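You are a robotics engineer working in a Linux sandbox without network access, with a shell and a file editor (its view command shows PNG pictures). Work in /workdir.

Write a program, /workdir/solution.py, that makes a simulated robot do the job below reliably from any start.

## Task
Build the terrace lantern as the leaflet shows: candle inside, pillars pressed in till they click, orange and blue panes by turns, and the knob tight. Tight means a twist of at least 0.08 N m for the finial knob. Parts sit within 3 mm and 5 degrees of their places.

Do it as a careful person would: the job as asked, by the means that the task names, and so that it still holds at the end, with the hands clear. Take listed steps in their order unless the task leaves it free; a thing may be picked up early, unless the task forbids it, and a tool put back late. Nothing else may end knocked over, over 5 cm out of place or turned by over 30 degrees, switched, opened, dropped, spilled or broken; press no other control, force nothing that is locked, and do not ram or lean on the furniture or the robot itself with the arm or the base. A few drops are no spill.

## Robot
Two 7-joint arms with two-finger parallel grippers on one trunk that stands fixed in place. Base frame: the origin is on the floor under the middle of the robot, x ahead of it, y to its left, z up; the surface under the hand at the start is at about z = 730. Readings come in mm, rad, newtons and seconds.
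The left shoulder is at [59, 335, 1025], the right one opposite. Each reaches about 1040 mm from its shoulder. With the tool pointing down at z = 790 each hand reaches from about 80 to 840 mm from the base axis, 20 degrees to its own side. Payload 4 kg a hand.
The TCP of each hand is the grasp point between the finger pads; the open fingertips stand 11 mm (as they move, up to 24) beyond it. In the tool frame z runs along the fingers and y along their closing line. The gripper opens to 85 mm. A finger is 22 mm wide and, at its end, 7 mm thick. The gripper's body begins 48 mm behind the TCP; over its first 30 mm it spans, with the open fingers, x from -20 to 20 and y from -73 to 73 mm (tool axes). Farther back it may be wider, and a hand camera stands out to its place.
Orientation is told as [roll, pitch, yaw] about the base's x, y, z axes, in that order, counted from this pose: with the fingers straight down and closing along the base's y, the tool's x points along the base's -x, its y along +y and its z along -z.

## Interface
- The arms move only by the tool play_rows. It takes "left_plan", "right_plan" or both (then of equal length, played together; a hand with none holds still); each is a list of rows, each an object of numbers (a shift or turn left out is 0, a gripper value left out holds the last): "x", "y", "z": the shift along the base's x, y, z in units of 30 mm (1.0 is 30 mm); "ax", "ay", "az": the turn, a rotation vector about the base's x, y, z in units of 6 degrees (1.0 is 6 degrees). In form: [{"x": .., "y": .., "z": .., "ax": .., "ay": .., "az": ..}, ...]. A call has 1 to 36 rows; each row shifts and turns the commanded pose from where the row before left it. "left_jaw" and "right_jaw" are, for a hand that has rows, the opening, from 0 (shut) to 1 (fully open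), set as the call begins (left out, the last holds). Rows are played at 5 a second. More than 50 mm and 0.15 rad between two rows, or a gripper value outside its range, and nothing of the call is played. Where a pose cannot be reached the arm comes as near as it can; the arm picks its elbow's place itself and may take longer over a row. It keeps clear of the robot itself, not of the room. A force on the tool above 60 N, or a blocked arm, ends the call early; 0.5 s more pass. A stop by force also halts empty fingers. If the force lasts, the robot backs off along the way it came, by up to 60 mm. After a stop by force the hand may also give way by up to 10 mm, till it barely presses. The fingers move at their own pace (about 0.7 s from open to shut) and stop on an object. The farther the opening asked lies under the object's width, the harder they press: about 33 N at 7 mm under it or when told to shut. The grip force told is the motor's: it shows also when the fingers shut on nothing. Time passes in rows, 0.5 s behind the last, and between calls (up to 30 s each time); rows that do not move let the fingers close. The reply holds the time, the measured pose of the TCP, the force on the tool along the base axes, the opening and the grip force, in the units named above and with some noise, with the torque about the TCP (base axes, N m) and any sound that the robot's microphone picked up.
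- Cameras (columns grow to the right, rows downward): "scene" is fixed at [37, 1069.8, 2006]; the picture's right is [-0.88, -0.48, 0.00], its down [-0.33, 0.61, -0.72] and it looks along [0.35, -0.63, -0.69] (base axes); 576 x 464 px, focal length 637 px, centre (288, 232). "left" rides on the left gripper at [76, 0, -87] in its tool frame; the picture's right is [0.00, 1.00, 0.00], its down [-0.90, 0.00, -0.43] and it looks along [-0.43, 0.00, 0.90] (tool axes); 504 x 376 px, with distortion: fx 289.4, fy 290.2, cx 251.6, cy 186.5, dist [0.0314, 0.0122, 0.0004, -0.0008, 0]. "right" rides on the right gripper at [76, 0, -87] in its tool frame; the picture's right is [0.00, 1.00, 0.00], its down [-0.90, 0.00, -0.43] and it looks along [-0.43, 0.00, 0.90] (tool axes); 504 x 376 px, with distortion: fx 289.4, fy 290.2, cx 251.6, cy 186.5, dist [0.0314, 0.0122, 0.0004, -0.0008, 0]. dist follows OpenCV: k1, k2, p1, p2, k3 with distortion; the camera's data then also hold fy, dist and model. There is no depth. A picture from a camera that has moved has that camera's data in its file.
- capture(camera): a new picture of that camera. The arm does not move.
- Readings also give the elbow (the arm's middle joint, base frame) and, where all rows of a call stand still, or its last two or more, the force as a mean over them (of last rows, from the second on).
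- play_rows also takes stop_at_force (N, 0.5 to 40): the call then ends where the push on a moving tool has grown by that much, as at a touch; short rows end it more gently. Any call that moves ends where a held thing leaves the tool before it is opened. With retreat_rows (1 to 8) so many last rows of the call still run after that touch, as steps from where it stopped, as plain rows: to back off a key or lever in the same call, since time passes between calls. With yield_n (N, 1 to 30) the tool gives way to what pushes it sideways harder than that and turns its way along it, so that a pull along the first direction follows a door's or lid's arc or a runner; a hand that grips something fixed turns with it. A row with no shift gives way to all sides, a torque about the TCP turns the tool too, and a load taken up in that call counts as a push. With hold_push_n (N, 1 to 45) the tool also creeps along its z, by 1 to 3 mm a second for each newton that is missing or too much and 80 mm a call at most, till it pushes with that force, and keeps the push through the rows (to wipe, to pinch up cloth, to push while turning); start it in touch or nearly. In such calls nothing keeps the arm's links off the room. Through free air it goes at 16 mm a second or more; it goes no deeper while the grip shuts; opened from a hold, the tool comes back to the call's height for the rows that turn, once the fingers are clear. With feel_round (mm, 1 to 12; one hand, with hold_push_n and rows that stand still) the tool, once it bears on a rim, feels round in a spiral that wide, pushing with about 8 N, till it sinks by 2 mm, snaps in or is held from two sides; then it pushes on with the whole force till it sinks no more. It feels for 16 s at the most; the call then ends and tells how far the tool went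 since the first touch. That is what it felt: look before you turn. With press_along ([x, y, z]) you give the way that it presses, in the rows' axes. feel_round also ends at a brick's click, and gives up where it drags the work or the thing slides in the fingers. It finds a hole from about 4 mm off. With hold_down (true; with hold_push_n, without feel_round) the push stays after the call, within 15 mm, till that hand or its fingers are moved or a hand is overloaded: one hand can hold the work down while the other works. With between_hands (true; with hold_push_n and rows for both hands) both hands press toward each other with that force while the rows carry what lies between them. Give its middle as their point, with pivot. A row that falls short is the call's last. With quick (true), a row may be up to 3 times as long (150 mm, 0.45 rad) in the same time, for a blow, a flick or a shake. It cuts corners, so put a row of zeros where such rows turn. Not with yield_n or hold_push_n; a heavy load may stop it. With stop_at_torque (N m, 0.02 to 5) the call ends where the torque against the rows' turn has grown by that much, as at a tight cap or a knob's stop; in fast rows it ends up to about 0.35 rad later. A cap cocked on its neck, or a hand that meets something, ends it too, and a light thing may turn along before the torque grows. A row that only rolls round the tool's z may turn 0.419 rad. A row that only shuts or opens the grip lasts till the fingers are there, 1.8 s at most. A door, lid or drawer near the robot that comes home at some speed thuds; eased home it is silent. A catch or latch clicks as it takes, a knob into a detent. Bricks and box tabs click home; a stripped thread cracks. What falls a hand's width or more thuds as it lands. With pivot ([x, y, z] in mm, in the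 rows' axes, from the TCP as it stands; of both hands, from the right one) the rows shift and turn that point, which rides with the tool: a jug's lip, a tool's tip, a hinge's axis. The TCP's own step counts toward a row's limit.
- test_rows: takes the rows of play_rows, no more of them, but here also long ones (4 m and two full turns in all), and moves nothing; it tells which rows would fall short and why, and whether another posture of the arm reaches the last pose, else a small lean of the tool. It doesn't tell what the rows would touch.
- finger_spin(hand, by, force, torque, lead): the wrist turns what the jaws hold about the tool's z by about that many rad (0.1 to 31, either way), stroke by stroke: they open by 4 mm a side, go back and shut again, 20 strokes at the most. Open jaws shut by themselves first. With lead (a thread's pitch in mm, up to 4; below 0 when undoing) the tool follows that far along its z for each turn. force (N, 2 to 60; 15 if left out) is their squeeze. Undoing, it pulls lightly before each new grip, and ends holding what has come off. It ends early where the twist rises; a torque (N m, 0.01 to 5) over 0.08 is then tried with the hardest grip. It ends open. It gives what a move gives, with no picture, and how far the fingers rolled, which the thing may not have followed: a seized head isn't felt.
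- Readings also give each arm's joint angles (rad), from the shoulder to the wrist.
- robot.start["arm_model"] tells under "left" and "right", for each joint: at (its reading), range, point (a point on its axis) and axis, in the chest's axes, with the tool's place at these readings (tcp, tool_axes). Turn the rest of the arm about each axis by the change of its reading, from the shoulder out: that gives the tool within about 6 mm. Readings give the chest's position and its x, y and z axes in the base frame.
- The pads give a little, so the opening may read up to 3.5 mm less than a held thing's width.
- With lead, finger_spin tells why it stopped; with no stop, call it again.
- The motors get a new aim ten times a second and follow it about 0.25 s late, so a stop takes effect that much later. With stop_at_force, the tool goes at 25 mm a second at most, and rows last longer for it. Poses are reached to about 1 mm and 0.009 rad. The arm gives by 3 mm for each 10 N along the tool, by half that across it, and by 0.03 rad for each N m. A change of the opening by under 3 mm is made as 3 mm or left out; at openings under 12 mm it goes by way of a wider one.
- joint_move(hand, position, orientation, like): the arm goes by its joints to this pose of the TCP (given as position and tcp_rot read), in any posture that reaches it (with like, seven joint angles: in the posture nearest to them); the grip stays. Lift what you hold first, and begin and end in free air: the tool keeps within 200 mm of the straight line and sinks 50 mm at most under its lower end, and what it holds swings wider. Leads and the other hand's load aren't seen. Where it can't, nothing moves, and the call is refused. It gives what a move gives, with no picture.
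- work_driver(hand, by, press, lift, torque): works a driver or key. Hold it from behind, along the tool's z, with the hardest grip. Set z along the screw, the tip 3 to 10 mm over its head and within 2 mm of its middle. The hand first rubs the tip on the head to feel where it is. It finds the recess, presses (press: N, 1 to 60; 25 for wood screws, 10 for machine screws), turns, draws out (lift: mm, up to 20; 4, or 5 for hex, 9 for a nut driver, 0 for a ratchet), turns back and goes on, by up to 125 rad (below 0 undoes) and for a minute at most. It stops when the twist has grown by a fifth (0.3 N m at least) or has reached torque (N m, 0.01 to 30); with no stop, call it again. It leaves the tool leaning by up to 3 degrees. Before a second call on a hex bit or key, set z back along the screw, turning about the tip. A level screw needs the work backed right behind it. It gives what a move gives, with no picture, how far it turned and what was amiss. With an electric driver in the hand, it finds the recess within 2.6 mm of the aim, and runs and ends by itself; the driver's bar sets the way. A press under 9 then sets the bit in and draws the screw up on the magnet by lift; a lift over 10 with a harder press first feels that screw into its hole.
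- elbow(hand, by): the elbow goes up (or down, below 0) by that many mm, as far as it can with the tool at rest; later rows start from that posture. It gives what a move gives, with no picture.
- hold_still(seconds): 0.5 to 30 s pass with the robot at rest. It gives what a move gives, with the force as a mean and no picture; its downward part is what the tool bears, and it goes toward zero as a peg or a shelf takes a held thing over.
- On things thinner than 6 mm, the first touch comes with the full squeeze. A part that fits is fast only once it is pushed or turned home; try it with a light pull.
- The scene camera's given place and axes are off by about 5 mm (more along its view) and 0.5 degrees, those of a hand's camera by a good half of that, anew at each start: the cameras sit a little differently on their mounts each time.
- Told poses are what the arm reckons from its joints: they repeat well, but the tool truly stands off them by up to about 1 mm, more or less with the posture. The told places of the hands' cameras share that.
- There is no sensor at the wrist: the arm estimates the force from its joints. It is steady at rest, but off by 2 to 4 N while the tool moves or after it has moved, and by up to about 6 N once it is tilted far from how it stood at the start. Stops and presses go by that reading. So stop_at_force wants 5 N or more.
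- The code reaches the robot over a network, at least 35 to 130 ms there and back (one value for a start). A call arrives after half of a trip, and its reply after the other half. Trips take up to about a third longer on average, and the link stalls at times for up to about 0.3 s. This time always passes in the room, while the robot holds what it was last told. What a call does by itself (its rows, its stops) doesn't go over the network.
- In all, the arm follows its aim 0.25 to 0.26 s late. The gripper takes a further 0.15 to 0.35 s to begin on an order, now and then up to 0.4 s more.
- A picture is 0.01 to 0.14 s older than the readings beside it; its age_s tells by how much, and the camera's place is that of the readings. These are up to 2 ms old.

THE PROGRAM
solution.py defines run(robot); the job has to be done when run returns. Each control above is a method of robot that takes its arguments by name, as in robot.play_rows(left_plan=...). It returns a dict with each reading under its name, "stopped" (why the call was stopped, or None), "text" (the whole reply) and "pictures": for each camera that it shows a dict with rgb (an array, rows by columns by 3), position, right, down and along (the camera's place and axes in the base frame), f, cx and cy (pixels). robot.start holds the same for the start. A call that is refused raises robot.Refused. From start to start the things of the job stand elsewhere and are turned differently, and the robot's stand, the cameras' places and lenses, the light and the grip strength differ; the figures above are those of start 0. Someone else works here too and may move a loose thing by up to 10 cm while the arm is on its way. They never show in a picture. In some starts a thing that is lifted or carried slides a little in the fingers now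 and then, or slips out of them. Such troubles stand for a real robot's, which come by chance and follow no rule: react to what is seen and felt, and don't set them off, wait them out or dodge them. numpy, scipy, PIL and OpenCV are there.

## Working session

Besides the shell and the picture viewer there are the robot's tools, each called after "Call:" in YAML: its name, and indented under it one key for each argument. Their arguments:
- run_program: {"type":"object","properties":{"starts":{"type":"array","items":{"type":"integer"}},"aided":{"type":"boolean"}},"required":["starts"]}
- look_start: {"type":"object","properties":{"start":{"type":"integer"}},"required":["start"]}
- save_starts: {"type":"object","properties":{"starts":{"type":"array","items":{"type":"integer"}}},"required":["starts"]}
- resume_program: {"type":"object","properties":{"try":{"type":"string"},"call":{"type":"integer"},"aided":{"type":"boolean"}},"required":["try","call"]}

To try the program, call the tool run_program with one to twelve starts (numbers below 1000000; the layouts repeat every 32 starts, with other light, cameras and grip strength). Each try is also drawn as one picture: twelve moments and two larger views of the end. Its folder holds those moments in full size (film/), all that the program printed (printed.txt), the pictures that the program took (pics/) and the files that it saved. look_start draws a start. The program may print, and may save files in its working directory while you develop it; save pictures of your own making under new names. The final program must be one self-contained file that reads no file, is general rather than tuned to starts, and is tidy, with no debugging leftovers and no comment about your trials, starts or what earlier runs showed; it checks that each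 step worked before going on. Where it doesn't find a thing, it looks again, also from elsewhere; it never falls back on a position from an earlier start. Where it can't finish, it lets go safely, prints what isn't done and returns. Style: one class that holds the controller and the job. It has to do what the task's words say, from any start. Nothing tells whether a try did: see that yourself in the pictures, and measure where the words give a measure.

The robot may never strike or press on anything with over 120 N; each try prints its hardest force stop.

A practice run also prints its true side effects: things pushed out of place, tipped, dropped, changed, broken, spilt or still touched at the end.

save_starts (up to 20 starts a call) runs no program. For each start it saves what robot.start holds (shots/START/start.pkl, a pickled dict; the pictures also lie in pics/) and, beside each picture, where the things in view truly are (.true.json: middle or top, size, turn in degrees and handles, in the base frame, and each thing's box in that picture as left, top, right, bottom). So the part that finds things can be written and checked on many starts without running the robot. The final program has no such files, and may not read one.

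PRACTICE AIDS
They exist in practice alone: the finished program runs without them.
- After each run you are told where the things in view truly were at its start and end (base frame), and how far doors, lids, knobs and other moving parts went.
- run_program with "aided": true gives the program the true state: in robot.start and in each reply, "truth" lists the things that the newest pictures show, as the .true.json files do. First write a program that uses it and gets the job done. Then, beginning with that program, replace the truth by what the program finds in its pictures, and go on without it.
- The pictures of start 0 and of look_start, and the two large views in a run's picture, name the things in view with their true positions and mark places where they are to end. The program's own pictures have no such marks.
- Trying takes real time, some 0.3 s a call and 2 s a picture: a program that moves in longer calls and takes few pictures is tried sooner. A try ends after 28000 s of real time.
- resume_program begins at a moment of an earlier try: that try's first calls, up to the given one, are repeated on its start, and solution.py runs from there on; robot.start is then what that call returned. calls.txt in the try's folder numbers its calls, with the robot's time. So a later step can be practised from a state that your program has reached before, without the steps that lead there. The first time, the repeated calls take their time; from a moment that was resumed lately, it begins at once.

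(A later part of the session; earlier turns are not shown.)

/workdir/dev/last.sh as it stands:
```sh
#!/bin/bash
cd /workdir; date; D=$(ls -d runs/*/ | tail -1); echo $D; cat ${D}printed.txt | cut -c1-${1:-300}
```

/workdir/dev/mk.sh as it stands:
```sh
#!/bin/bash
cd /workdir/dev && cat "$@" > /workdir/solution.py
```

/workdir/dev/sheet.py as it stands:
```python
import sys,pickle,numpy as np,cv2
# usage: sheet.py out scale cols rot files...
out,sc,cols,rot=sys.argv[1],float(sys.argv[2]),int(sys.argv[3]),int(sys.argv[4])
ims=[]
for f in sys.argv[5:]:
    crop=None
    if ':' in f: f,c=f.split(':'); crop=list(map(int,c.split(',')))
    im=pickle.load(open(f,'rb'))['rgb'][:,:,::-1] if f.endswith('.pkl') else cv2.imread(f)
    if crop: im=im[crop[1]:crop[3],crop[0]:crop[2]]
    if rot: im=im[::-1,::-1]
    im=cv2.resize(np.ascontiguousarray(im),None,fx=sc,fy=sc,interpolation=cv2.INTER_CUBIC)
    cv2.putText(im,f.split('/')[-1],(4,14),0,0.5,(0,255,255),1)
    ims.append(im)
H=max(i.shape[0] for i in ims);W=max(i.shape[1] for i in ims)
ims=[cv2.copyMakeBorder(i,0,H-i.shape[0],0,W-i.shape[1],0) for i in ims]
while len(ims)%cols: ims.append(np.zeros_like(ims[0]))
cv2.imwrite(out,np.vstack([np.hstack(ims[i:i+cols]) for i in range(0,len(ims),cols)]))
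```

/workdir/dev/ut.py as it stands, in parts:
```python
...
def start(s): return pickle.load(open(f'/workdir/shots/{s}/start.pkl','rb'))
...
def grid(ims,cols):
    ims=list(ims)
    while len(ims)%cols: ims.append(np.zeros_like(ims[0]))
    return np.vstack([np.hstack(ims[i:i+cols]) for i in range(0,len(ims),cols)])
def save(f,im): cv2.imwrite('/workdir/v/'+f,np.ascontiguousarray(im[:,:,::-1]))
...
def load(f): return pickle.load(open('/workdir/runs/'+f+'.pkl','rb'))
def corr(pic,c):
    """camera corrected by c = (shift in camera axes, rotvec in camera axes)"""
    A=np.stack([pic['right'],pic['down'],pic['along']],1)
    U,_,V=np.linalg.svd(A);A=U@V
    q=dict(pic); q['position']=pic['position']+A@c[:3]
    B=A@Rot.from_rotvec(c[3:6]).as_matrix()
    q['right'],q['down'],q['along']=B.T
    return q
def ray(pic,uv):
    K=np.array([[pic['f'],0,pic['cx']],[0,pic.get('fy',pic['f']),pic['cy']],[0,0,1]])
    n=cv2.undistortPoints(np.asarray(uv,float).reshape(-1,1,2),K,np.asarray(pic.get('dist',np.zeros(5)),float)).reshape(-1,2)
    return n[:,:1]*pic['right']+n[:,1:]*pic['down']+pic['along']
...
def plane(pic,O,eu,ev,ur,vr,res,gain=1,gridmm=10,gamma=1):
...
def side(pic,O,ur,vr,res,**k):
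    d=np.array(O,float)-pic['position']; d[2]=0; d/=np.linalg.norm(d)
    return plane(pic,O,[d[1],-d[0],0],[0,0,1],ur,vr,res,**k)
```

```bash
cd /workdir; dev/last.sh 170 | grep -v -e resync | head -75; cd runs/014_start1; python ../../dev/sheet.py ../../v/a.png 0.75 4 1 c8.pkl c10.pkl k3.pkl k4.pkl k6_0.pkl k7_0.pkl k7_5.pkl k8.pkl s00.pkl s03.pkl s06.pkl s09.pkl s12.pkl s15.pkl s18.pkl s21.pkl
```

```text
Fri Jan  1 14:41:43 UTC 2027
runs/014_start1/
at t=9.4 [521.3, -98.8, 766.9] F [-1.2, -1.3, 3.9] T [-0.02, 0.19, 0.02] gap 51.6 0.2 
grip t=10.6 [522.0, -100.1, 768.1] F [-0.9, -1.8, 9.1] T [-0.48, 0.3, -0.06] gap 42.8 25.1 
lift t=12.2 [521.2, -99.3, 794.1] F [1.8, -2.5, 1.0] T [0.29, 0.34, -0.03] gap 42.8 24.9 
(2, 0) (array([-0.57, -0.29, -0.2 ]), 1)
down t=21.5 [735.3, -224.9, 848.3] F [1.1, -1.9, 1.6] T [0.26, 0.23, 0.0] gap 42.8 24.5 ['stopped in r']
(0, 1.2) (array([ 0.13, -0.09, -0.3 ]), 0)
down t=27.3 [734.4, -223.5, 831.7] F [1.5, -0.4, 1.3] T [0.1, 0.28, -0.11] gap 42.8 24.4 ['stopped in r']
at t=35.8 [591.6, -52.0, 770.0] F [-0.5, -1.1, 0.5] T [0.14, 0.06, -0.01] gap 44.0 0.1 
grip t=37.2 [591.8, -52.1, 770.0] F [-0.4, -1.2, 0.7] T [0.15, 0.06, -0.01] gap 23.6 25.1 
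laid t=43.2 [578.9, -35.5, 770.2] F [0.9, -2.1, 0.6] T [0.12, 0.31, -0.11] gap 23.6 24.9 ['stopped in r']
[1.339, 0.901, 1.185, 2.185, -2.311, 0.768, 1.822]
above t=50.0 [572.4, -39.1, 808.9] F [1.1, -0.2, 1.3] T [-0.04, 0.3, 0.05] gap 44.4 0.1 
at t=51.7 [572.3, -39.8, 768.5] F [1.6, -0.7, 1.9] T [-0.08, 0.4, 0.16] gap 44.4 0.0 
grip t=53.1 [572.3, -39.9, 768.7] F [1.8, -0.8, 2.1] T [-0.09, 0.4, 0.17] gap 23.6 24.7 
lift t=54.8 [572.4, -38.7, 798.9] F [2.1, -1.1, 0.9] T [0.02, 0.39, 0.3] gap 23.6 24.7 
[0.578, 0.869, 1.037, 1.606, -1.625, 1.309, 1.902]
[0.543, 0.827, 0.948, 1.604, -1.576, 1.237, -1.237]
[0.354, 0.962, 0.946, 1.414, -1.524, 1.326, -1.253]
(0, 2.5) (array([-0.07, -0.71,  0.1 ]), 1)
down t=68.7 [724.9, -233.8, 856.2] F [0.6, -0.2, 1.9] T [-0.11, 0.18, 0.17] gap 23.6 24.4 ['stopped in r']
(0, -1.7) (array([-0.26,  0.14,  0.2 ]), 0)
down t=72.3 [728.8, -235.6, 856.3] F [-0.1, 0.7, 0.8] T [-0.11, 0.1, 0.07] gap 23.6 24.8 ['stopped in r']
(1.7, 0) (array([ 0.43,  0.21, -0.3 ]), 1)
down t=78.4 [728.3, -234.2, 853.0] F [1.0, -0.3, 3.6] T [-0.04, 0.24, 0.09] gap 23.6 24.4 ['stopped in r']
(-1.7, 0) (array([ 0.24, -0.32,  0.33]), 1)
down t=84.8 [726.1, -236.7, 853.1] F [2.3, -0.2, 2.1] T [-0.02, 0.39, 0.29] gap 23.6 25.0 ['stopped in r']
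(0, 1) (array([ 0.46, -0.04,  0.14]), 1)
down t=90.8 [726.9, -233.8, 853.8] F [0.2, -0.1, 0.8] T [-0.28, 0.22, 0.08] gap 23.6 24.4 ['stopped in r']
(0, 0) (array([-0.21, -0.01,  0.06]), 1)
down t=97.1 [727.0, -234.6, 853.3] F [0.8, -1.5, -1.8] T [0.14, 0.1, 0.1] gap 23.6 25.1 ['stopped in r']
0 grip t=108.4 [732.6, -228.7, 853.1] F [-0.4, -2.3, 0.8] T [0.18, -0.02, 0.08] gap 23.6 24.6 
  turn -50 t=113.2 [730.7, -222.6, 852.4] F [-1.0, -3.2, 1.4] T [0.28, 0.05, -0.09] gap 23.6 25.0 
  open t=114.4 [731.2, -221.6, 851.2] F [-0.3, -3.6, 0.4] T [0.53, -0.01, -0.04] gap 38.4 0.1 
1 grip t=119.4 [732.9, -228.8, 853.6] F [-0.8, -1.8, 1.4] T [0.32, 0.15, 0.08] gap 23.6 24.6 
  turn -50 t=123.9 [731.8, -222.5, 852.9] F [0.9, -1.3, 3.7] T [0.17, 0.26, -0.1] gap 23.6 24.6 
  open t=125.1 [731.1, -221.9, 851.4] F [2.3, -3.2, -0.8] T [0.4, 0.39, -0.11] gap 38.4 0.1 
2 grip t=130.3 [733.1, -228.8, 853.0] F [0.2, -1.6, 1.0] T [0.1, 0.03, 0.04] gap 23.6 24.9 
  turn -50 t=134.7 [731.4, -222.8, 852.4] F [-1.6, -3.3, 2.3] T [0.38, 0.05, 0.04] gap 23.6 25.2 
  open t=135.9 [731.4, -221.8, 850.5] F [-0.5, -1.6, 0.3] T [0.27, 0.01, -0.03] gap 38.4 0.0 
3 grip t=141.3 [732.6, -229.0, 852.6] F [1.1, -1.3, 1.2] T [0.1, 0.32, 0.12] gap 23.6 24.5 
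  turn -50 t=145.7 [731.6, -222.2, 852.8] F [0.9, -1.6, -0.6] T [0.15, 0.25, -0.07] gap 23.6 24.8 
  open t=147.6 [731.5, -222.2, 852.6] F [0.8, -2.4, -0.3] T [0.27, 0.22, -0.06] gap 38.4 0.0 
4 grip t=153.1 [732.5, -229.1, 852.0] F [1.7, -2.2, 0.1] T [0.21, 0.42, 0.04] gap 23.6 25.0 
  turn -50 t=157.4 [732.0, -222.4, 852.0] F [2.1, -4.9, 0.5] T [0.76, 0.51, -0.01] gap 23.6 25.0 
  open t=159.6 [731.9, -222.3, 852.7] F [-0.3, -2.5, 0.8] T [0.38, 0.16, 0.01] gap 38.4 0.0 
5 grip t=164.7 [732.5, -228.7, 852.5] F [0.0, -0.3, 0.3] T [0.07, 0.01, 0.04] gap 23.6 24.8 
  turn -50 t=168.3 [731.4, -221.9, 851.9] F [1.4, -1.6, 0.8] T [0.07, 0.34, -0.18] gap 23.6 24.9 
  open t=169.5 [731.4, -221.9, 852.0] F [1.8, -1.1, 0.9] T [0.09, 0.37, -0.19] gap 38.4 0.1 
6 grip t=174.9 [732.8, -229.3, 851.6] F [0.9, -2.3, 1.1] T [0.21, 0.24, 0.07] gap 23.6 24.5 
  turn -50 t=179.4 [731.5, -222.8, 851.0] F [-0.5, -0.5, -1.3] T [0.02, 0.15, 0.01] gap 23.6 25.0 
  open t=181.3 [731.0, -221.2, 852.1] F [0.8, -1.0, 0.1] T [0.12, 0.27, 0.0] gap 38.4 0.1 
7 grip t=186.6 [732.5, -229.0, 852.2] F [0.6, 0.5, 2.4] T [-0.12, 0.26, -0.02] gap 23.6 24.6 
  turn -50 t=191.4 [731.4, -221.7, 851.4] F [0.8, -1.9, 1.0] T [0.36, 0.16, 0.08] gap 23.6 24.9 
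  open t=192.8 [731.4, -221.8, 851.4] F [0.5, -2.1, 0.7] T [0.36, 0.18, 0.06] gap 38.4 0.0 
8 grip t=198.1 [733.0, -228.4, 850.9] F [0.4, -1.3, -1.2] T [0.29, 0.15, 0.1] gap 23.6 24.5 
  turn -50 t=202.4 [731.7, -222.9, 850.5] F [1.0, -1.4, -1.0] T [0.23, 0.3, -0.08] gap 23.6 25.3 
  open t=204.3 [731.3, -221.3, 851.4] F [-0.6, -3.0, 1.8] T [0.53, 0.07, -0.02] gap 38.4 0.1 
9 grip t=209.9 [733.0, -228.9, 851.2] F [-0.4, -0.7, 1.4] T [0.07, 0.16, -0.04] gap 23.6 25.3 
  turn -50 t=213.5 [731.4, -221.6, 850.4] F [0.6, -2.0, 2.6] T [0.33, 0.29, -0.02] gap 23.6 25.1 
  open t=214.7 [731.4, -221.7, 850.4] F [0.7, -1.9, 2.5] T [0.35, 0.32, -0.01] gap 38.4 0.0 
10 grip t=220.0 [732.8, -228.7, 851.3] F [2.0, -2.7, 0.7] T [0.3, 0.49, 0.23] gap 23.6 24.7 
  turn -50 t=223.6 [731.5, -221.6, 850.4] F [0.7, -0.4, -0.6] T [0.04, 0.37, -0.12] gap 23.6 24.7 
  open t=224.8 [731.5, -221.7, 850.4] F [1.4, -0.6, -1.1] T [0.03, 0.35, -0.1] gap 38.4 0.0 
11 grip t=230.6 [732.7, -229.3, 851.1] F [3.3, -0.5, 1.4] T [0.03, 0.6, 0.08] gap 23.6 25.4 
  turn -50 t=234.2 [730.3, -221.4, 850.2] F [0.8, -1.8, 1.3] T [0.25, 0.22, -0.08] gap 23.6 24.7 
  open t=235.3 [730.5, -221.4, 850.2] F [1.0, -1.9, 1.4] T [0.25, 0.22, -0.06] gap 38.4 0.1 
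12 grip t=240.8 [732.6, -229.2, 850.6] F [1.7, 0.6, 1.2] T [-0.04, 0.38, 0.03] gap 23.6 24.9 
  turn -50 t=245.2 [731.5, -220.8, 849.9] F [0.7, -2.1, 0.3] T [0.28, 0.26, -0.04] gap 23.6 24.8 
  open t=246.4 [731.5, -220.8, 849.9] F [1.5, -2.3, -0.2] T [0.28, 0.25, -0.01] gap 38.4 0.1 
13 grip t=251.9 [732.8, -229.2, 849.5] F [0.4, -1.2, -1.5] T [0.21, 0.21, 0.04] gap 23.6 25.6 
  turn -50 t=256.2 [731.8, -222.6, 849.4] F [1.7, -4.2, -0.1] T [0.62, 0.32, 0.0] gap 23.6 24.4 
  open t=258.4 [731.2, -222.0, 849.7] F [1.9, -2.2, -0.3] T [0.28, 0.26, -0.03] gap 38.4 0.0 
14 grip t=263.7 [732.9, -228.6, 850.2] F [1.3, -1.2, -0.4] T [0.12, 0.2, 0.13] gap 23.6 25.5 
```

View /workdir/v/a.png

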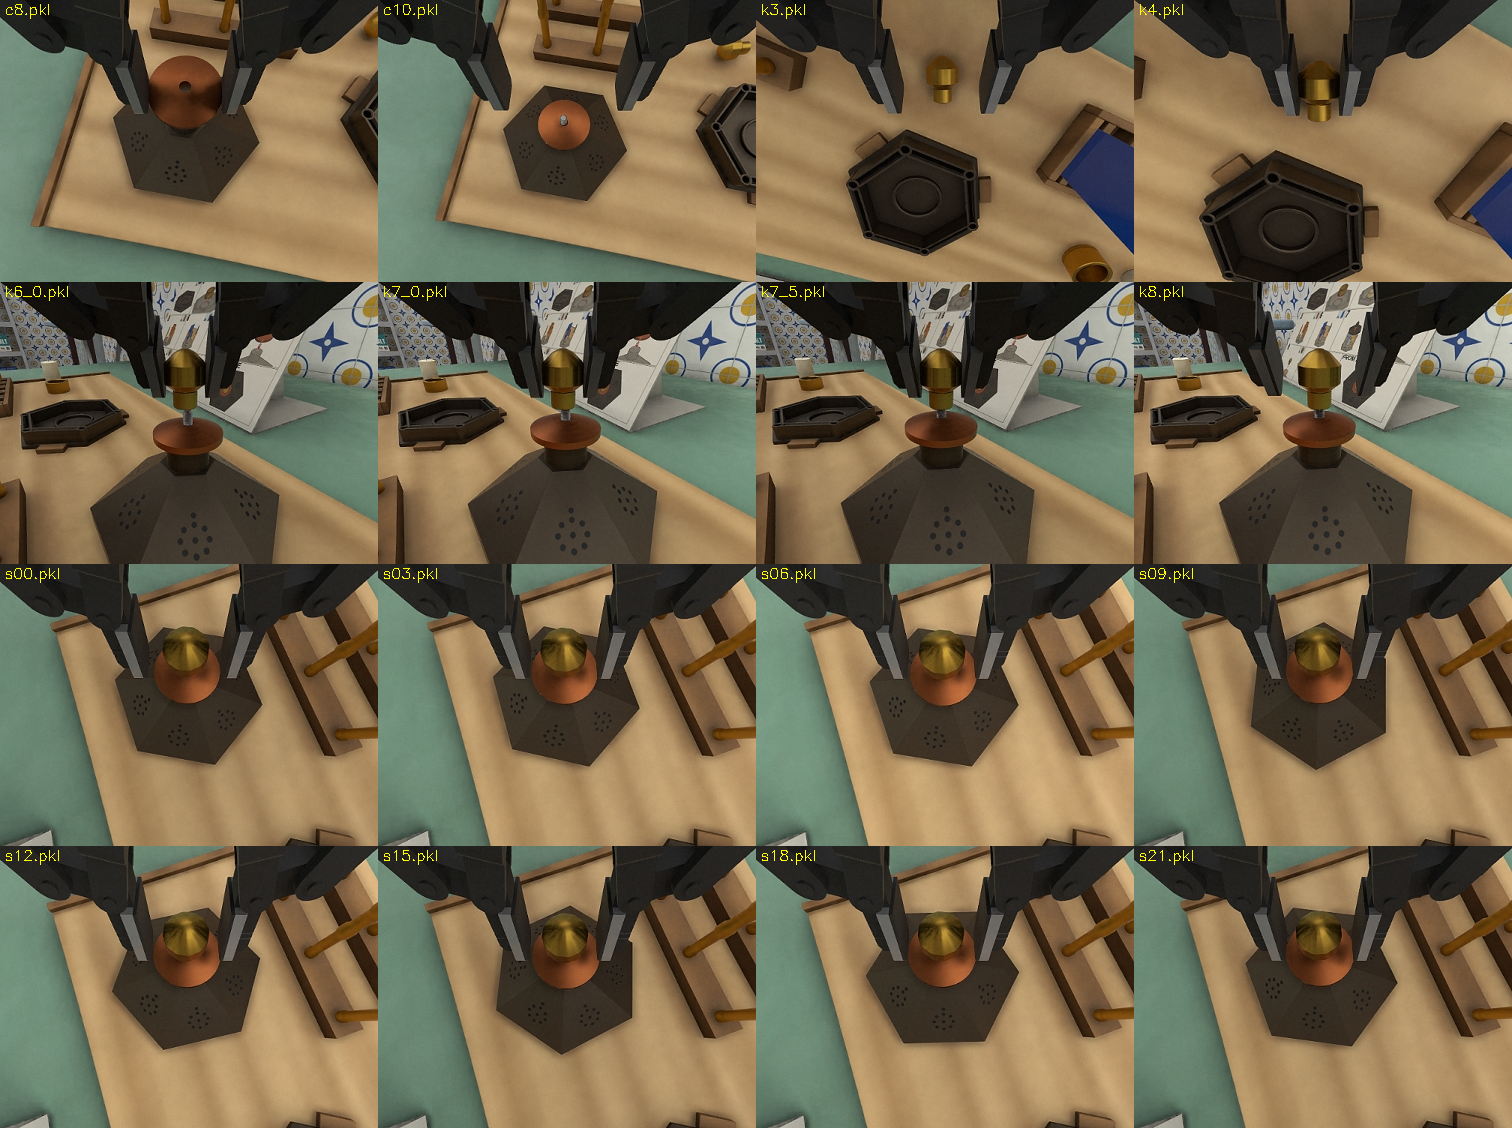

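```bash
cd /workdir
cat > dev/g2.py <<'E'
from ut import *
cal=np.load('dev/cal1.npy')
def head(p):
    im=p['rgb'].astype(float); r,g,b=im.transpose(2,0,1)
    m=((g/(r+1)>0.68)&(b/(g+1)<0.42)&(r>12)).astype(np.uint8)
    m[:200]=0;m[310:]=0;m[:,:200]=0;m[:,300:]=0
    m=cv2.morphologyEx(m,cv2.MORPH_OPEN,np.ones((5,5)))
    c=max(cv2.findContours(m,0,1)[0],key=cv2.contourArea); (x,y),rad=cv2.minEnclosingCircle(cv2.convexHull(c)); return (x,y),rad
for k in range(0,30,3):
    A=np.zeros((3,3));b=np.zeros(3);rs=[]
    for n in 'st':
        p=corr(load('014_start1/%s%02d'%(n,k)),cal[5:]); uv,rad=head(p); d=ray(p,uv)[0]; d/=np.linalg.norm(d)
        M=np.eye(3)-np.outer(d,d); A+=M; b+=M@p['position']; rs.append(round(rad,1))
    print(k,np.linalg.solve(A,b).round(1),rs)
ims=[]
for k in (0,3,6,9,12,27):
  for n in 'st':
    p=corr(load('014_start1/%s%02d'%(n,k)),cal[5:]); ims.append(plane(p,[734,-225,755],[1,0,0],[0,1,0],(-80,80),(-80,80),0.65,gain=2,gridmm=40))
save('a.png',grid(ims,6))
E
python dev/g2.py 2>&1 || (cd dev; sed -i "s#dev/cal1#/workdir/dev/cal1#" g2.py; python g2.py)
```

```text
0 [ 733.5 -226.2  847. ] [30.3, 28.9]
3 [ 734.3 -226.4  844.6] [30.2, 28.2]
6 [ 733.6 -226.8  841. ] [30.3, 28.7]
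9 [ 734.6 -225.8  846.5] [29.7, 29.5]
12 [ 734.  -225.9  842.2] [29.6, 28.4]
15 [ 733.  -225.8  838.5] [30.0, 29.1]
18 [ 734.  -226.4  839.7] [29.7, 28.2]
21 [ 733.7 -225.8  839.1] [28.8, 28.2]
24 [ 734.8 -225.5  843.5] [29.2, 29.1]
27 [ 733.9 -225.9  838.3] [29.9, 29.3]
```

View /workdir/v/a.png

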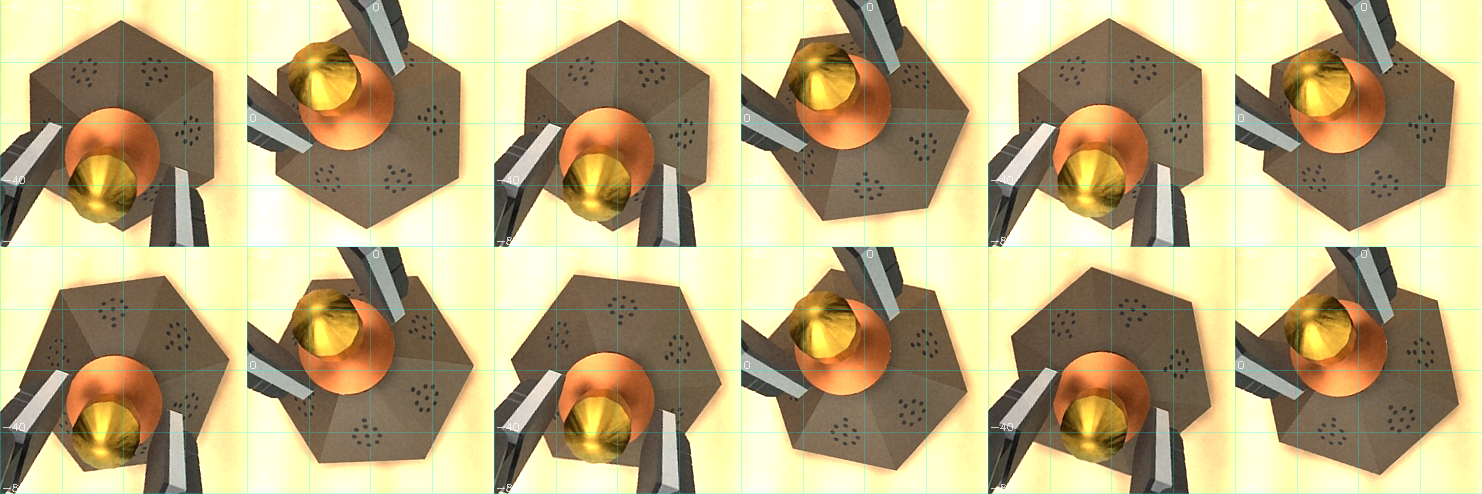

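```bash
cd /workdir; ls runs/014_start1/pics | head -12; cat runs/014_start1/pics/010_right.json 2>/dev/null || cat $(ls runs/014_start1/pics/*right.json | sed -n 2p); python - <<'E'
import sys; sys.path.insert(0,'dev')
from ut import *
s=start(3); print(s.keys())
P=np.array([[*start(i)['left_position'],*start(i)['right_position']] for i in range(32)]); print(P.min(0),P.max(0))
J=np.array([[*start(i)['left_joint angles'],*start(i)['right_joint angles']] for i in range(32)]); print(J.min(0),J.max(0))
print([ (np.round(start(i)['pictures']['left']['f']),np.round(start(i)['pictures']['left']['dist'],2).tolist()) for i in range(6)])
ims=[cv2.resize(start(i)['pictures']['right']['rgb'],None,fx=0.5,fy=0.5,interpolation=cv2.INTER_AREA) for i in range(24)]
save('a.png',grid(ims,6))
E
```

```text
000_left.json
000_left.png
000_right.json
000_right.png
000_scene.json
000_scene.png
011_right.json
011_right.png
013_right.json
013_right.png
018_right.json
018_right.png
{"position": [576.7, -90.3, 1016.0], "right": [0.1762, -0.9843, -0.0015], "down": [-0.9578, -0.1717, 0.2305], "along": [-0.2271, -0.0392, -0.9731], "f": 289.4, "cx": 251.6, "cy": 186.5, "fy": 290.2, "dist": [0.0314, 0.0122, 0.0004, -0.0008, 0], "model": "radial", "age_s": 0.105}dict_keys(['stopped', 'text', 'time', 'left_position', 'left_tcp_rot', 'left_force', 'left_ft_torque', 'left_finger_gap', 'left_grip_force', 'left_joint angles', 'left_elbow', 'right_position', 'right_tcp_rot', 'right_force', 'right_ft_torque', 'right_finger_gap', 'right_grip_force', 'right_joint angles', 'right_elbow', 'chest position', 'chest axes', 'pictures', 'arm_model'])
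[ 351.6  111.4  989.6  422.1 -570.7  986.1] [ 568.3  702.5 1089.8  530.   -75.2 1082.5]
[-0.963 -0.815 -1.499  1.306 -0.518  1.239 -2.716 -0.702  0.278 -1.449
  1.223 -0.318  1.29  -2.388] [2.424 0.737 1.428 1.623 0.812 1.684 2.862 0.384 0.679 0.777 1.595 0.679
 1.541 2.553]
[(np.float64(289.0), [0.03, 0.01, 0.0, -0.0, 0.0]), (np.float64(289.0), [0.03, 0.01, 0.0, -0.0, 0.0]), (np.float64(289.0), [0.03, 0.01, 0.0, -0.0, 0.0]), (np.float64(289.0), [0.03, 0.01, 0.0, -0.0, 0.0]), (np.float64(289.0), [0.03, 0.01, 0.0, -0.0, 0.0]), (np.float64(289.0), [0.03, 0.01, 0.0, -0.0, 0.0])]
```

View /workdir/v/a.png

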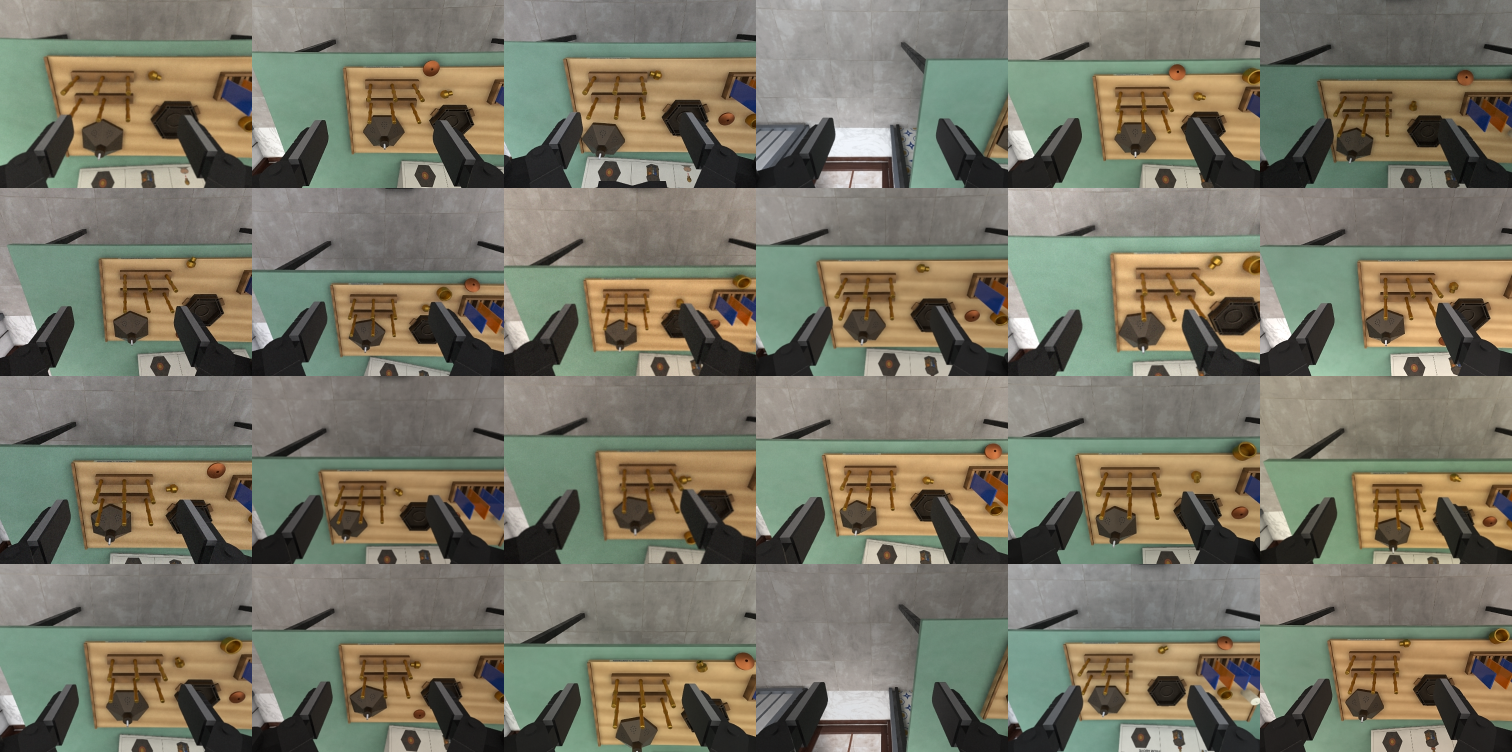

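```bash
cd /workdir; cat > dev/p0.py <<'E'
"""Builds the terrace lantern: cup, candle, pillars, panes, roof, cowl and knob, in the leaflet's order."""
from types import SimpleNamespace

import cv2
import numpy as np
from scipy.optimize import least_squares
from scipy.spatial.transform import Rotation

HANDS = ("left", "right")
X, Y, UP = np.eye(3)
BOARD = 745.0                       # height of the board's top
CAMERA = np.array([76.0, 0.0, -87.0])   # the hand camera in the tool frame
WRIST = 309.5                       # from the TCP back to the wrist
REACH = 729.0                       # from the shoulder to the wrist, at most


def turn(axis, degrees):
    return Rotation.from_rotvec(np.radians(degrees) * np.asarray(axis, float)).as_matrix()


def heading(degrees):
    return turn(UP, degrees) @ X


def bearing(vector):
    return np.degrees(np.arctan2(vector[1], vector[0]))


def tool(yaw, lean):
    """Tool axes with the fingers leaning towards `yaw` and the camera on their upper side."""
    return turn(UP, yaw) @ turn(Y, -lean) @ np.diag([1.0, -1.0, -1.0])


def at(point, z):
    return np.array([point[0], point[1], z], float)


class Trouble(Exception):
    """A step that did not work."""


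class Lantern:
    def __init__(self, robot):
        self.robot = robot
        self.state = robot.start
        self.aim = {hand: self.pose(hand) for hand in HANDS}
        self.opening = {hand: self.gap(hand) for hand in HANDS}
        chest = np.array(self.state["chest position"])
        model = self.state["arm_model"]
        self.shoulder = {hand: chest + model[hand]["point"][1] for hand in HANDS}
        self.roll_sign = {hand: np.sign(np.dot(model[hand]["axis"][6], model[hand]["tool_axes"][2])) for hand in HANDS}
        self.mount = {hand: np.zeros(6) for hand in HANDS}
        self.working = None

    # ------------------------------------------------------------------ moving

    def pose(self, hand):
        axes = Rotation.from_euler("xyz", self.state[hand + "_tcp_rot"]).as_matrix() @ np.diag([-1.0, 1.0, -1.0])
        return np.array(self.state[hand + "_position"], float), axes

    def gap(self, hand):
        return self.state[hand + "_finger_gap"]

    def play(self, hand, steps, opening=None, touching=False, **options):
        """Plays steps (shift in mm, turn in rad) and keeps track of the commanded pose. True if they ran out."""
        if opening is not None:
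            options[hand + "_jaw"] = float(np.clip(opening / 85, 0, 1))
            self.opening[hand] = opening
        for first in range(0, len(steps), 36):
            chunk = np.array(steps[first:first + 36])
            rows = np.c_[chunk[:, :3] / 30, np.degrees(chunk[:, 3:]) / 6].tolist()
            plan = [dict(zip(("x", "y", "z", "ax", "ay", "az"), row)) for row in rows]
            self.state = self.robot.play_rows(**{hand + "_plan": plan}, **options)
            place, axes = self.aim[hand]
            for step in chunk:
                place, axes = place + step[:3], Rotation.from_rotvec(step[3:]).as_matrix() @ axes
            now, now_axes = self.aim[hand] = self.pose(hand)
            if self.state["stopped"] or "out of reach" in self.state["text"] or "hold_push_n" in options:
                return False
            if not touching:
                share = 0.2 if np.linalg.norm(now - place) < 1.8 else 1.0
                error = Rotation.from_matrix(now_axes @ axes.T).as_rotvec()
                place, axes = place + share * (now - place), Rotation.from_rotvec(share * error).as_matrix() @ axes
            self.aim[hand] = place, axes
        return True

    def steps(self, start, end, stride=40.0, swing=0.13):
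        shift = end[0] - start[0]
        angle = Rotation.from_matrix(end[1] @ start[1].T).as_rotvec()
        count = int(max(1, np.ceil(np.linalg.norm(shift) / stride), np.ceil(np.linalg.norm(angle) / swing)))
        return [np.r_[shift, angle] / count] * count

    def go(self, hand, place, axes=None, opening=None, stride=40.0, rest=1, **options):
        end = np.array(place, float), self.aim[hand][1] if axes is None else axes
        return self.play(hand, self.steps(self.aim[hand], end, stride) + [np.zeros(6)] * rest, opening, **options)

    def shift(self, hand, by, **options):
        return self.go(hand, self.aim[hand][0] + by, **options)

    def roll(self, hand, degrees, **options):
        count = int(np.ceil(abs(degrees) / 23))
        step = np.r_[0, 0, 0, self.aim[hand][1][:, 2] * np.radians(degrees / count)]
        return self.play(hand, [step] * count + [np.zeros(6)], **options)

    def flip(self, hand):
        """Rolls the hand by half a turn, the way on which the last joint has room."""
        return self.roll(hand, -180 * self.roll_sign[hand] * (np.sign(self.state[hand + "_joint angles"][6]) or 1))

    def park(self, hand):
        place = self.aim[hand][0]
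        self.go(hand, at(place, max(place[2], 1000)), rest=0)
        self.go(hand, [430, 400 if hand == "left" else -400, 1010], tool(0, 15), opening=85, rest=0)

    def use(self, hand):
        if self.working not in (None, hand):
            self.park(self.working)
        self.working = hand
E
cat > dev/d1.py <<'E'
import pickle
class Data(Lantern):
    def snap(s,h,name):
        r=s.robot.capture(camera=h); p=dict(r['pictures'][h]); p['hand']=h; p['read']={k:v for k,v in s.state.items() if k.startswith(h)}
        s.pics[name]=p; s.note(r.get('truth'))
    def note(s,tr):
        if isinstance(tr,dict): tr=tr.get('things',sum([v if isinstance(v,list) else [] for v in tr.values()],[]))
        for t in tr or []: s.T[(t['name'],tuple(t['centre']))]=t
    def find(s,n): return [t for t in s.T.values() if (t['name']==n if n=='candle' else n in t['name'])]
    def best(s,c,zs,leans,yaws=range(-60,61,15),hands=HANDS):
        o=[]
        for h in hands:
            for l in leans:
                for y in yaws:
                    R=tool(y,l); d=max(np.linalg.norm(at(c,z)-R[:,2]*WRIST-s.shoulder[h]) for z in zs)
                    if d<722: o.append((l+0.1*abs(y)+0.02*d+(0 if h==s.working else 3),h,R))
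        return min(o,key=lambda x:x[0])[1:]
    def close(s,name,c,z,leans,opening,**k):
        h,R=s.best(c,(z,915),leans,**k); s.use(h)
        s.go(h,at(s.aim[h][0],915),rest=0); s.go(h,at(c,915),R,opening=opening); 
        if z<860: s.snap(h,name+'_hi')
        s.go(h,at(c,z)); s.snap(h,name)
    def job(s):
        s.pics={}; s.T={}; s.note(s.robot.start['truth'])
        for h in HANDS: s.flip(h)
        s.park('right'); h='left'; s.use(h)
        s.go(h,[540,60,1050],tool(0,32)); s.snap(h,'first')
        pn=sorted([t['centre'] for t in s.find('pane')],key=lambda c:c[1]); o=np.array([pn[0][0]-589,pn[0][1]-90,0]); B=o+[694,-10,764.5]
        for h in HANDS:
            s.use(h); R=tool(bearing(B-s.shoulder[h]),25)
            lean=next(l for l in range(25,60,3) if np.linalg.norm(B-tool(bearing(B-s.shoulder[h]),l)[:,2]*(WRIST+230)-s.shoulder[h])<715); R=tool(bearing(B-s.shoulder[h]),lean)
            y=190 if h=='left' else -180
            Rs=tool(0 if h=='left' else 15,28)
            s.go(h,o+[570,y,1000],Rs); s.snap(h,h+'_survey')
            s.go(h,B-R[:,2]*230,R); s.snap(h,h+'_cal0')
            s.roll(h,100); s.snap(h,h+'_cal1'); s.roll(h,-200); s.snap(h,h+'_cal2')
            s.go(h,B-R[:,2]*135); s.snap(h,h+'_cal3'); s.roll(h,200); s.snap(h,h+'_cal4'); s.roll(h,-100); s.snap(h,h+'_cal5')
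            print(h,lean,[np.round(s.pics[h+'_cal%d'%i]['read'][h+'_joint angles'],2).tolist() for i in range(6)])
        s.close('roof',s.find('roof')[0]['centre'],868,(20,28,36,44),60)
        s.close('pillar0',o+[624,-145,0],888,(20,28,36),30); s.close('pillar1',o+[564,-265,0],888,(20,28,36),30)
        k=s.find('knob'); s.close('knob',k[0]['centre'] if k else o+[565,-75,0],865,(5,15),60)
        t=s.find('cowl')[0]; s.close('cowl',t['centre'],835,(45,) if t['tilt'] else (20,28,36),62,yaws=(0,))
        t=s.find('cup')[0]; s.close('cup',t['centre'],835,(45,) if t['tilt'] else (22,30,38),62,yaws=(0,))
        s.close('candle',s.find('candle')[0]['centre'],835,(20,28,36),55)
        s.close('pane5',o+[589,280,0],888,(25,33),62,yaws=(-90,),hands=('left',)) if o[1]<60 and o[0]<10 else s.close('pane5',o+[589,280,0],888,(25,33),22,yaws=(0,))
        s.close('pane2',o+[589,166,0],888,(25,33),22,yaws=(0,)); s.close('pane1',o+[589,128,0],888,(25,33),62,yaws=(-90,90))
        s.go(s.working,at(s.aim[s.working][0],950))
        pickle.dump(dict(pics=s.pics,truth=list(s.T.values()),origin=o),open('data.pkl','wb'))
def run(robot):
    Data(robot).job()
E
dev/mk.sh p0.py d1.py
```

```text
(no output)
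```

Call:
run_program:
  starts: [3,20]
  aided: true

```text
start 3: the program ran to its end; ended at 100 s after 82 calls; force stops 0; side effects: none; picture: runs/015_start3/film.png
truly, at the start (base frame, mm): candle cup middle [583.0, 113.0, 756.0], turned 152.0 degrees; candle middle [670.0, 446.0, 770.0], turned -91.0 degrees; orange glass pane middle [589.0, 430.0, 797.0], turned 0.0 degrees; blue glass pane middle [589.0, 354.0, 797.0], turned 0.0 degrees; orange glass pane middle [589.0, 392.0, 797.0], turned 0.0 degrees; blue glass pane middle [589.0, 316.0, 797.0], turned 0.0 degrees; orange glass pane middle [589.0, 278.0, 797.0], turned 0.0 degrees; blue glass pane middle [589.0, 240.0, 797.0], turned 0.0 degrees; lantern roof middle [734.0, -120.0, 786.0], turned 58.0 degrees; copper cowl middle [526.0, 290.0, 749.0], turned 78.0 degrees; lantern pillar middle [564.0, 5.0, 799.0], turned -90.0 degrees; lantern pillar middle [564.0, -55.0, 799.0], turned -90.0 degrees; lantern pillar middle [564.0, -115.0, 799.0], turned -90.0 degrees; lantern pillar middle [624.0, 5.0, 799.0], turned -90.0 degrees; lantern pillar middle [624.0, -55.0, 799.0], turned -90.0 degrees; lantern pillar middle [624.0, -115.0, 799.0], turned -90.0 degrees
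truly, at the end (base frame, mm): candle cup middle [583.0, 113.0, 756.0], turned 152.0 degrees; candle middle [670.0, 446.0, 770.0], turned -91.0 degrees; orange glass pane middle [589.0, 430.0, 797.0], turned 0.0 degrees; blue glass pane middle [589.0, 354.0, 797.0], turned 0.0 degrees; orange glass pane middle [589.0, 392.0, 797.0], turned 0.0 degrees; blue glass pane middle [589.0, 316.0, 797.0], turned 0.0 degrees; orange glass pane middle [589.0, 278.0, 797.0], turned 0.0 degrees; blue glass pane middle [589.0, 240.0, 797.0], turned 0.0 degrees; lantern roof middle [734.0, -120.0, 786.0], turned 58.0 degrees; copper cowl middle [526.0, 290.0, 749.0], turned 78.0 degrees; lantern pillar middle [564.0, 5.0, 799.0], turned -90.0 degrees; lantern pillar middle [564.0, -55.0, 799.0], turned -90.0 degrees; lantern pillar middle [564.0, -115.0, 799.0], turned -90.0 degrees; lantern pillar middle [624.0, 5.0, 799.0], turned -90.0 degrees; lantern pillar middle [624.0, -55.0, 799.0], turned -90.0 degrees; finial knob middle [556.0, 51.0, 757.0], turned 98.0 degrees
left 25 [[-0.39, 0.65, -1.09, 1.68, 0.91, 0.85, -0.71], [-0.48, 0.88, -1.45, 1.68, 1.23, 1.12, 0.84], [0.96, 0.54, 1.01, 1.73, -0.79, 0.78, -1.08], [0.81, 0.71, 0.84, 1.71, -0.99, 0.65, -0.93], [0.09, 0.62, -0.3, 1.68, 0.42, 0.46, 1.4], [0.38, 0.6, 0.14, 1.7, -0.2, 0.43, 0.18]]
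right 25 [[0.17, 0.91, -1.07, 1.19, 1.0, 1.07, -0.56], [0.68, 0.68, 0.09, 1.22, -0.09, 0.82, -1.68], [0.2, 0.88, -0.99, 1.19, 0.93, 1.03, 1.22], [0.27, 1.03, -0.89, 1.13, 1.0, 0.92, 1.2], [1.0, 0.96, 0.83, 1.18, -0.91, 0.89, -1.21], [0.5, 0.88, -0.29, 1.15, 0.34, 0.71, -0.2]]

start 20: the program ran to its end; ended at 102 s after 82 calls; force stops 0; side effects: none; picture: runs/015_start20/film.png
truly, at the start (base frame, mm): candle cup middle [620.0, 347.0, 756.0], turned 79.0 degrees; candle middle [799.0, 365.0, 770.0], turned -90.0 degrees; orange glass pane middle [689.0, 380.0, 797.0], turned 0.0 degrees; blue glass pane middle [689.0, 304.0, 797.0], turned 0.0 degrees; orange glass pane middle [689.0, 342.0, 797.0], turned 0.0 degrees; blue glass pane middle [689.0, 266.0, 797.0], turned 0.0 degrees; orange glass pane middle [689.0, 228.0, 797.0], turned 0.0 degrees; blue glass pane middle [689.0, 190.0, 797.0], turned 0.0 degrees; lantern roof middle [871.0, -112.0, 786.0], turned -76.0 degrees; copper cowl middle [614.0, 150.0, 747.0], turned -17.0 degrees; lantern pillar middle [664.0, -45.0, 799.0], turned -90.0 degrees; lantern pillar middle [664.0, -105.0, 799.0], turned -90.0 degrees; lantern pillar middle [664.0, -165.0, 799.0], turned -90.0 degrees; lantern pillar middle [724.0, -45.0, 799.0], turned -90.0 degrees; lantern pillar middle [724.0, -105.0, 799.0], turned -90.0 degrees; lantern pillar middle [724.0, -165.0, 799.0], turned -90.0 degrees
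truly, at the end (base frame, mm): candle cup middle [620.0, 347.0, 756.0], turned 79.0 degrees; candle middle [799.0, 365.0, 770.0], turned -90.0 degrees; orange glass pane middle [689.0, 380.0, 797.0], turned 0.0 degrees; blue glass pane middle [689.0, 304.0, 797.0], turned 0.0 degrees; orange glass pane middle [689.0, 342.0, 797.0], turned 0.0 degrees; blue glass pane middle [689.0, 266.0, 797.0], turned 0.0 degrees; orange glass pane middle [689.0, 228.0, 797.0], turned 0.0 degrees; blue glass pane middle [689.0, 190.0, 797.0], turned 0.0 degrees; lantern roof middle [871.0, -112.0, 786.0], turned -76.0 degrees; copper cowl middle [614.0, 150.0, 747.0], turned -17.0 degrees; lantern pillar middle [664.0, -45.0, 799.0], turned -90.0 degrees; lantern pillar middle [664.0, -105.0, 799.0], turned -90.0 degrees; lantern pillar middle [664.0, -165.0, 799.0], turned -90.0 degrees; lantern pillar middle [724.0, -45.0, 799.0], turned -90.0 degrees; lantern pillar middle [724.0, -105.0, 799.0], turned -90.0 degrees; lantern pillar middle [724.0, -165.0, 799.0], turned -90.0 degrees
left 25 [[0.7, 0.71, 0.74, 1.31, -0.66, 0.9, 0.45], [0.06, 0.68, -0.47, 1.28, 0.43, 0.82, 1.47], [0.82, 0.8, 1.03, 1.32, -0.91, 1.01, -1.16], [0.75, 0.96, 0.94, 1.26, -1.02, 0.91, -1.12], [0.15, 0.84, -0.32, 1.23, 0.38, 0.68, 1.5], [0.65, 0.88, 0.68, 1.26, -0.78, 0.79, 0.5]]
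right 25 [[0.88, 0.95, 0.98, 0.96, -0.92, 1.14, 0.44], [0.93, 1.02, 1.21, 0.96, -1.13, 1.24, -1.25], [0.16, 1.04, -1.13, 0.91, 1.08, 1.19, 1.29], [0.22, 1.19, -1.05, 0.81, 1.11, 1.09, 1.32], [0.76, 1.06, 0.72, 0.85, -0.77, 0.98, -1.4], [0.38, 1.04, -0.4, 0.82, 0.44, 0.9, -0.18]]
```

```bash
cd /workdir; python - <<'E'
import sys; sys.path.insert(0,'dev')
from ut import *
d=pickle.load(open('runs/015_start20/data.pkl','rb'))
ims=[]
for n,p in d['pics'].items():
    im=cv2.resize(p['rgb'][::-1,::-1],None,fx=0.5,fy=0.5,interpolation=cv2.INTER_AREA); cv2.putText(im,n,(3,12),0,0.45,(255,255,0),1); ims.append(im)
save('a.png',grid(ims,6))
E
```

```text
(no output)
```

View /workdir/v/a.png

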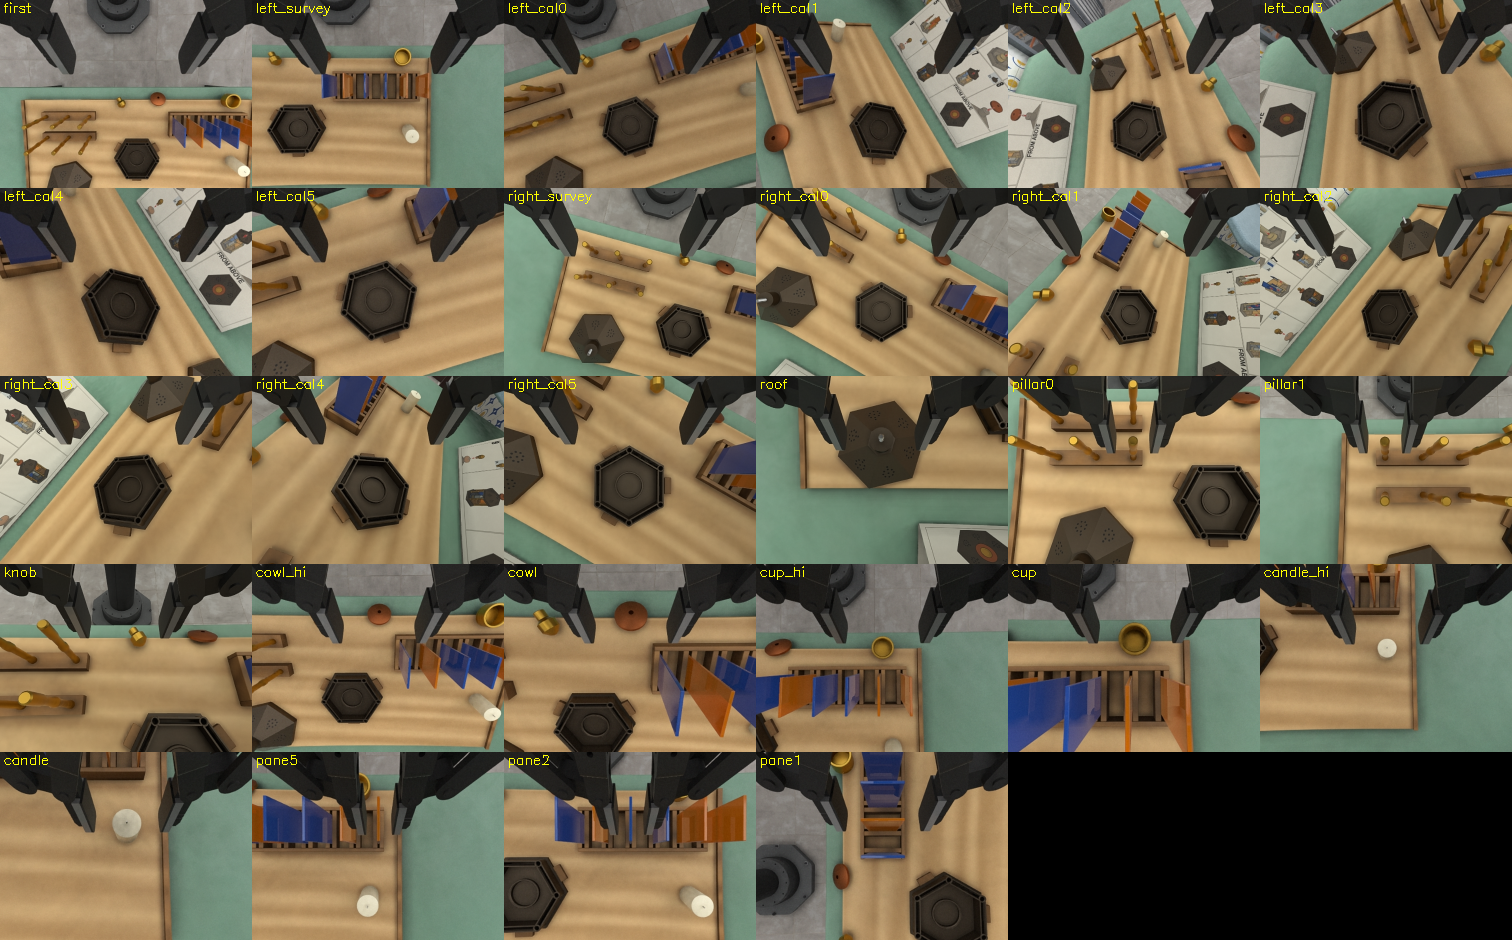

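```bash
cd /workdir; sed -i '/print(h,lean/d' dev/d1.py; dev/mk.sh p0.py d1.py
```

```text
(no output)
```

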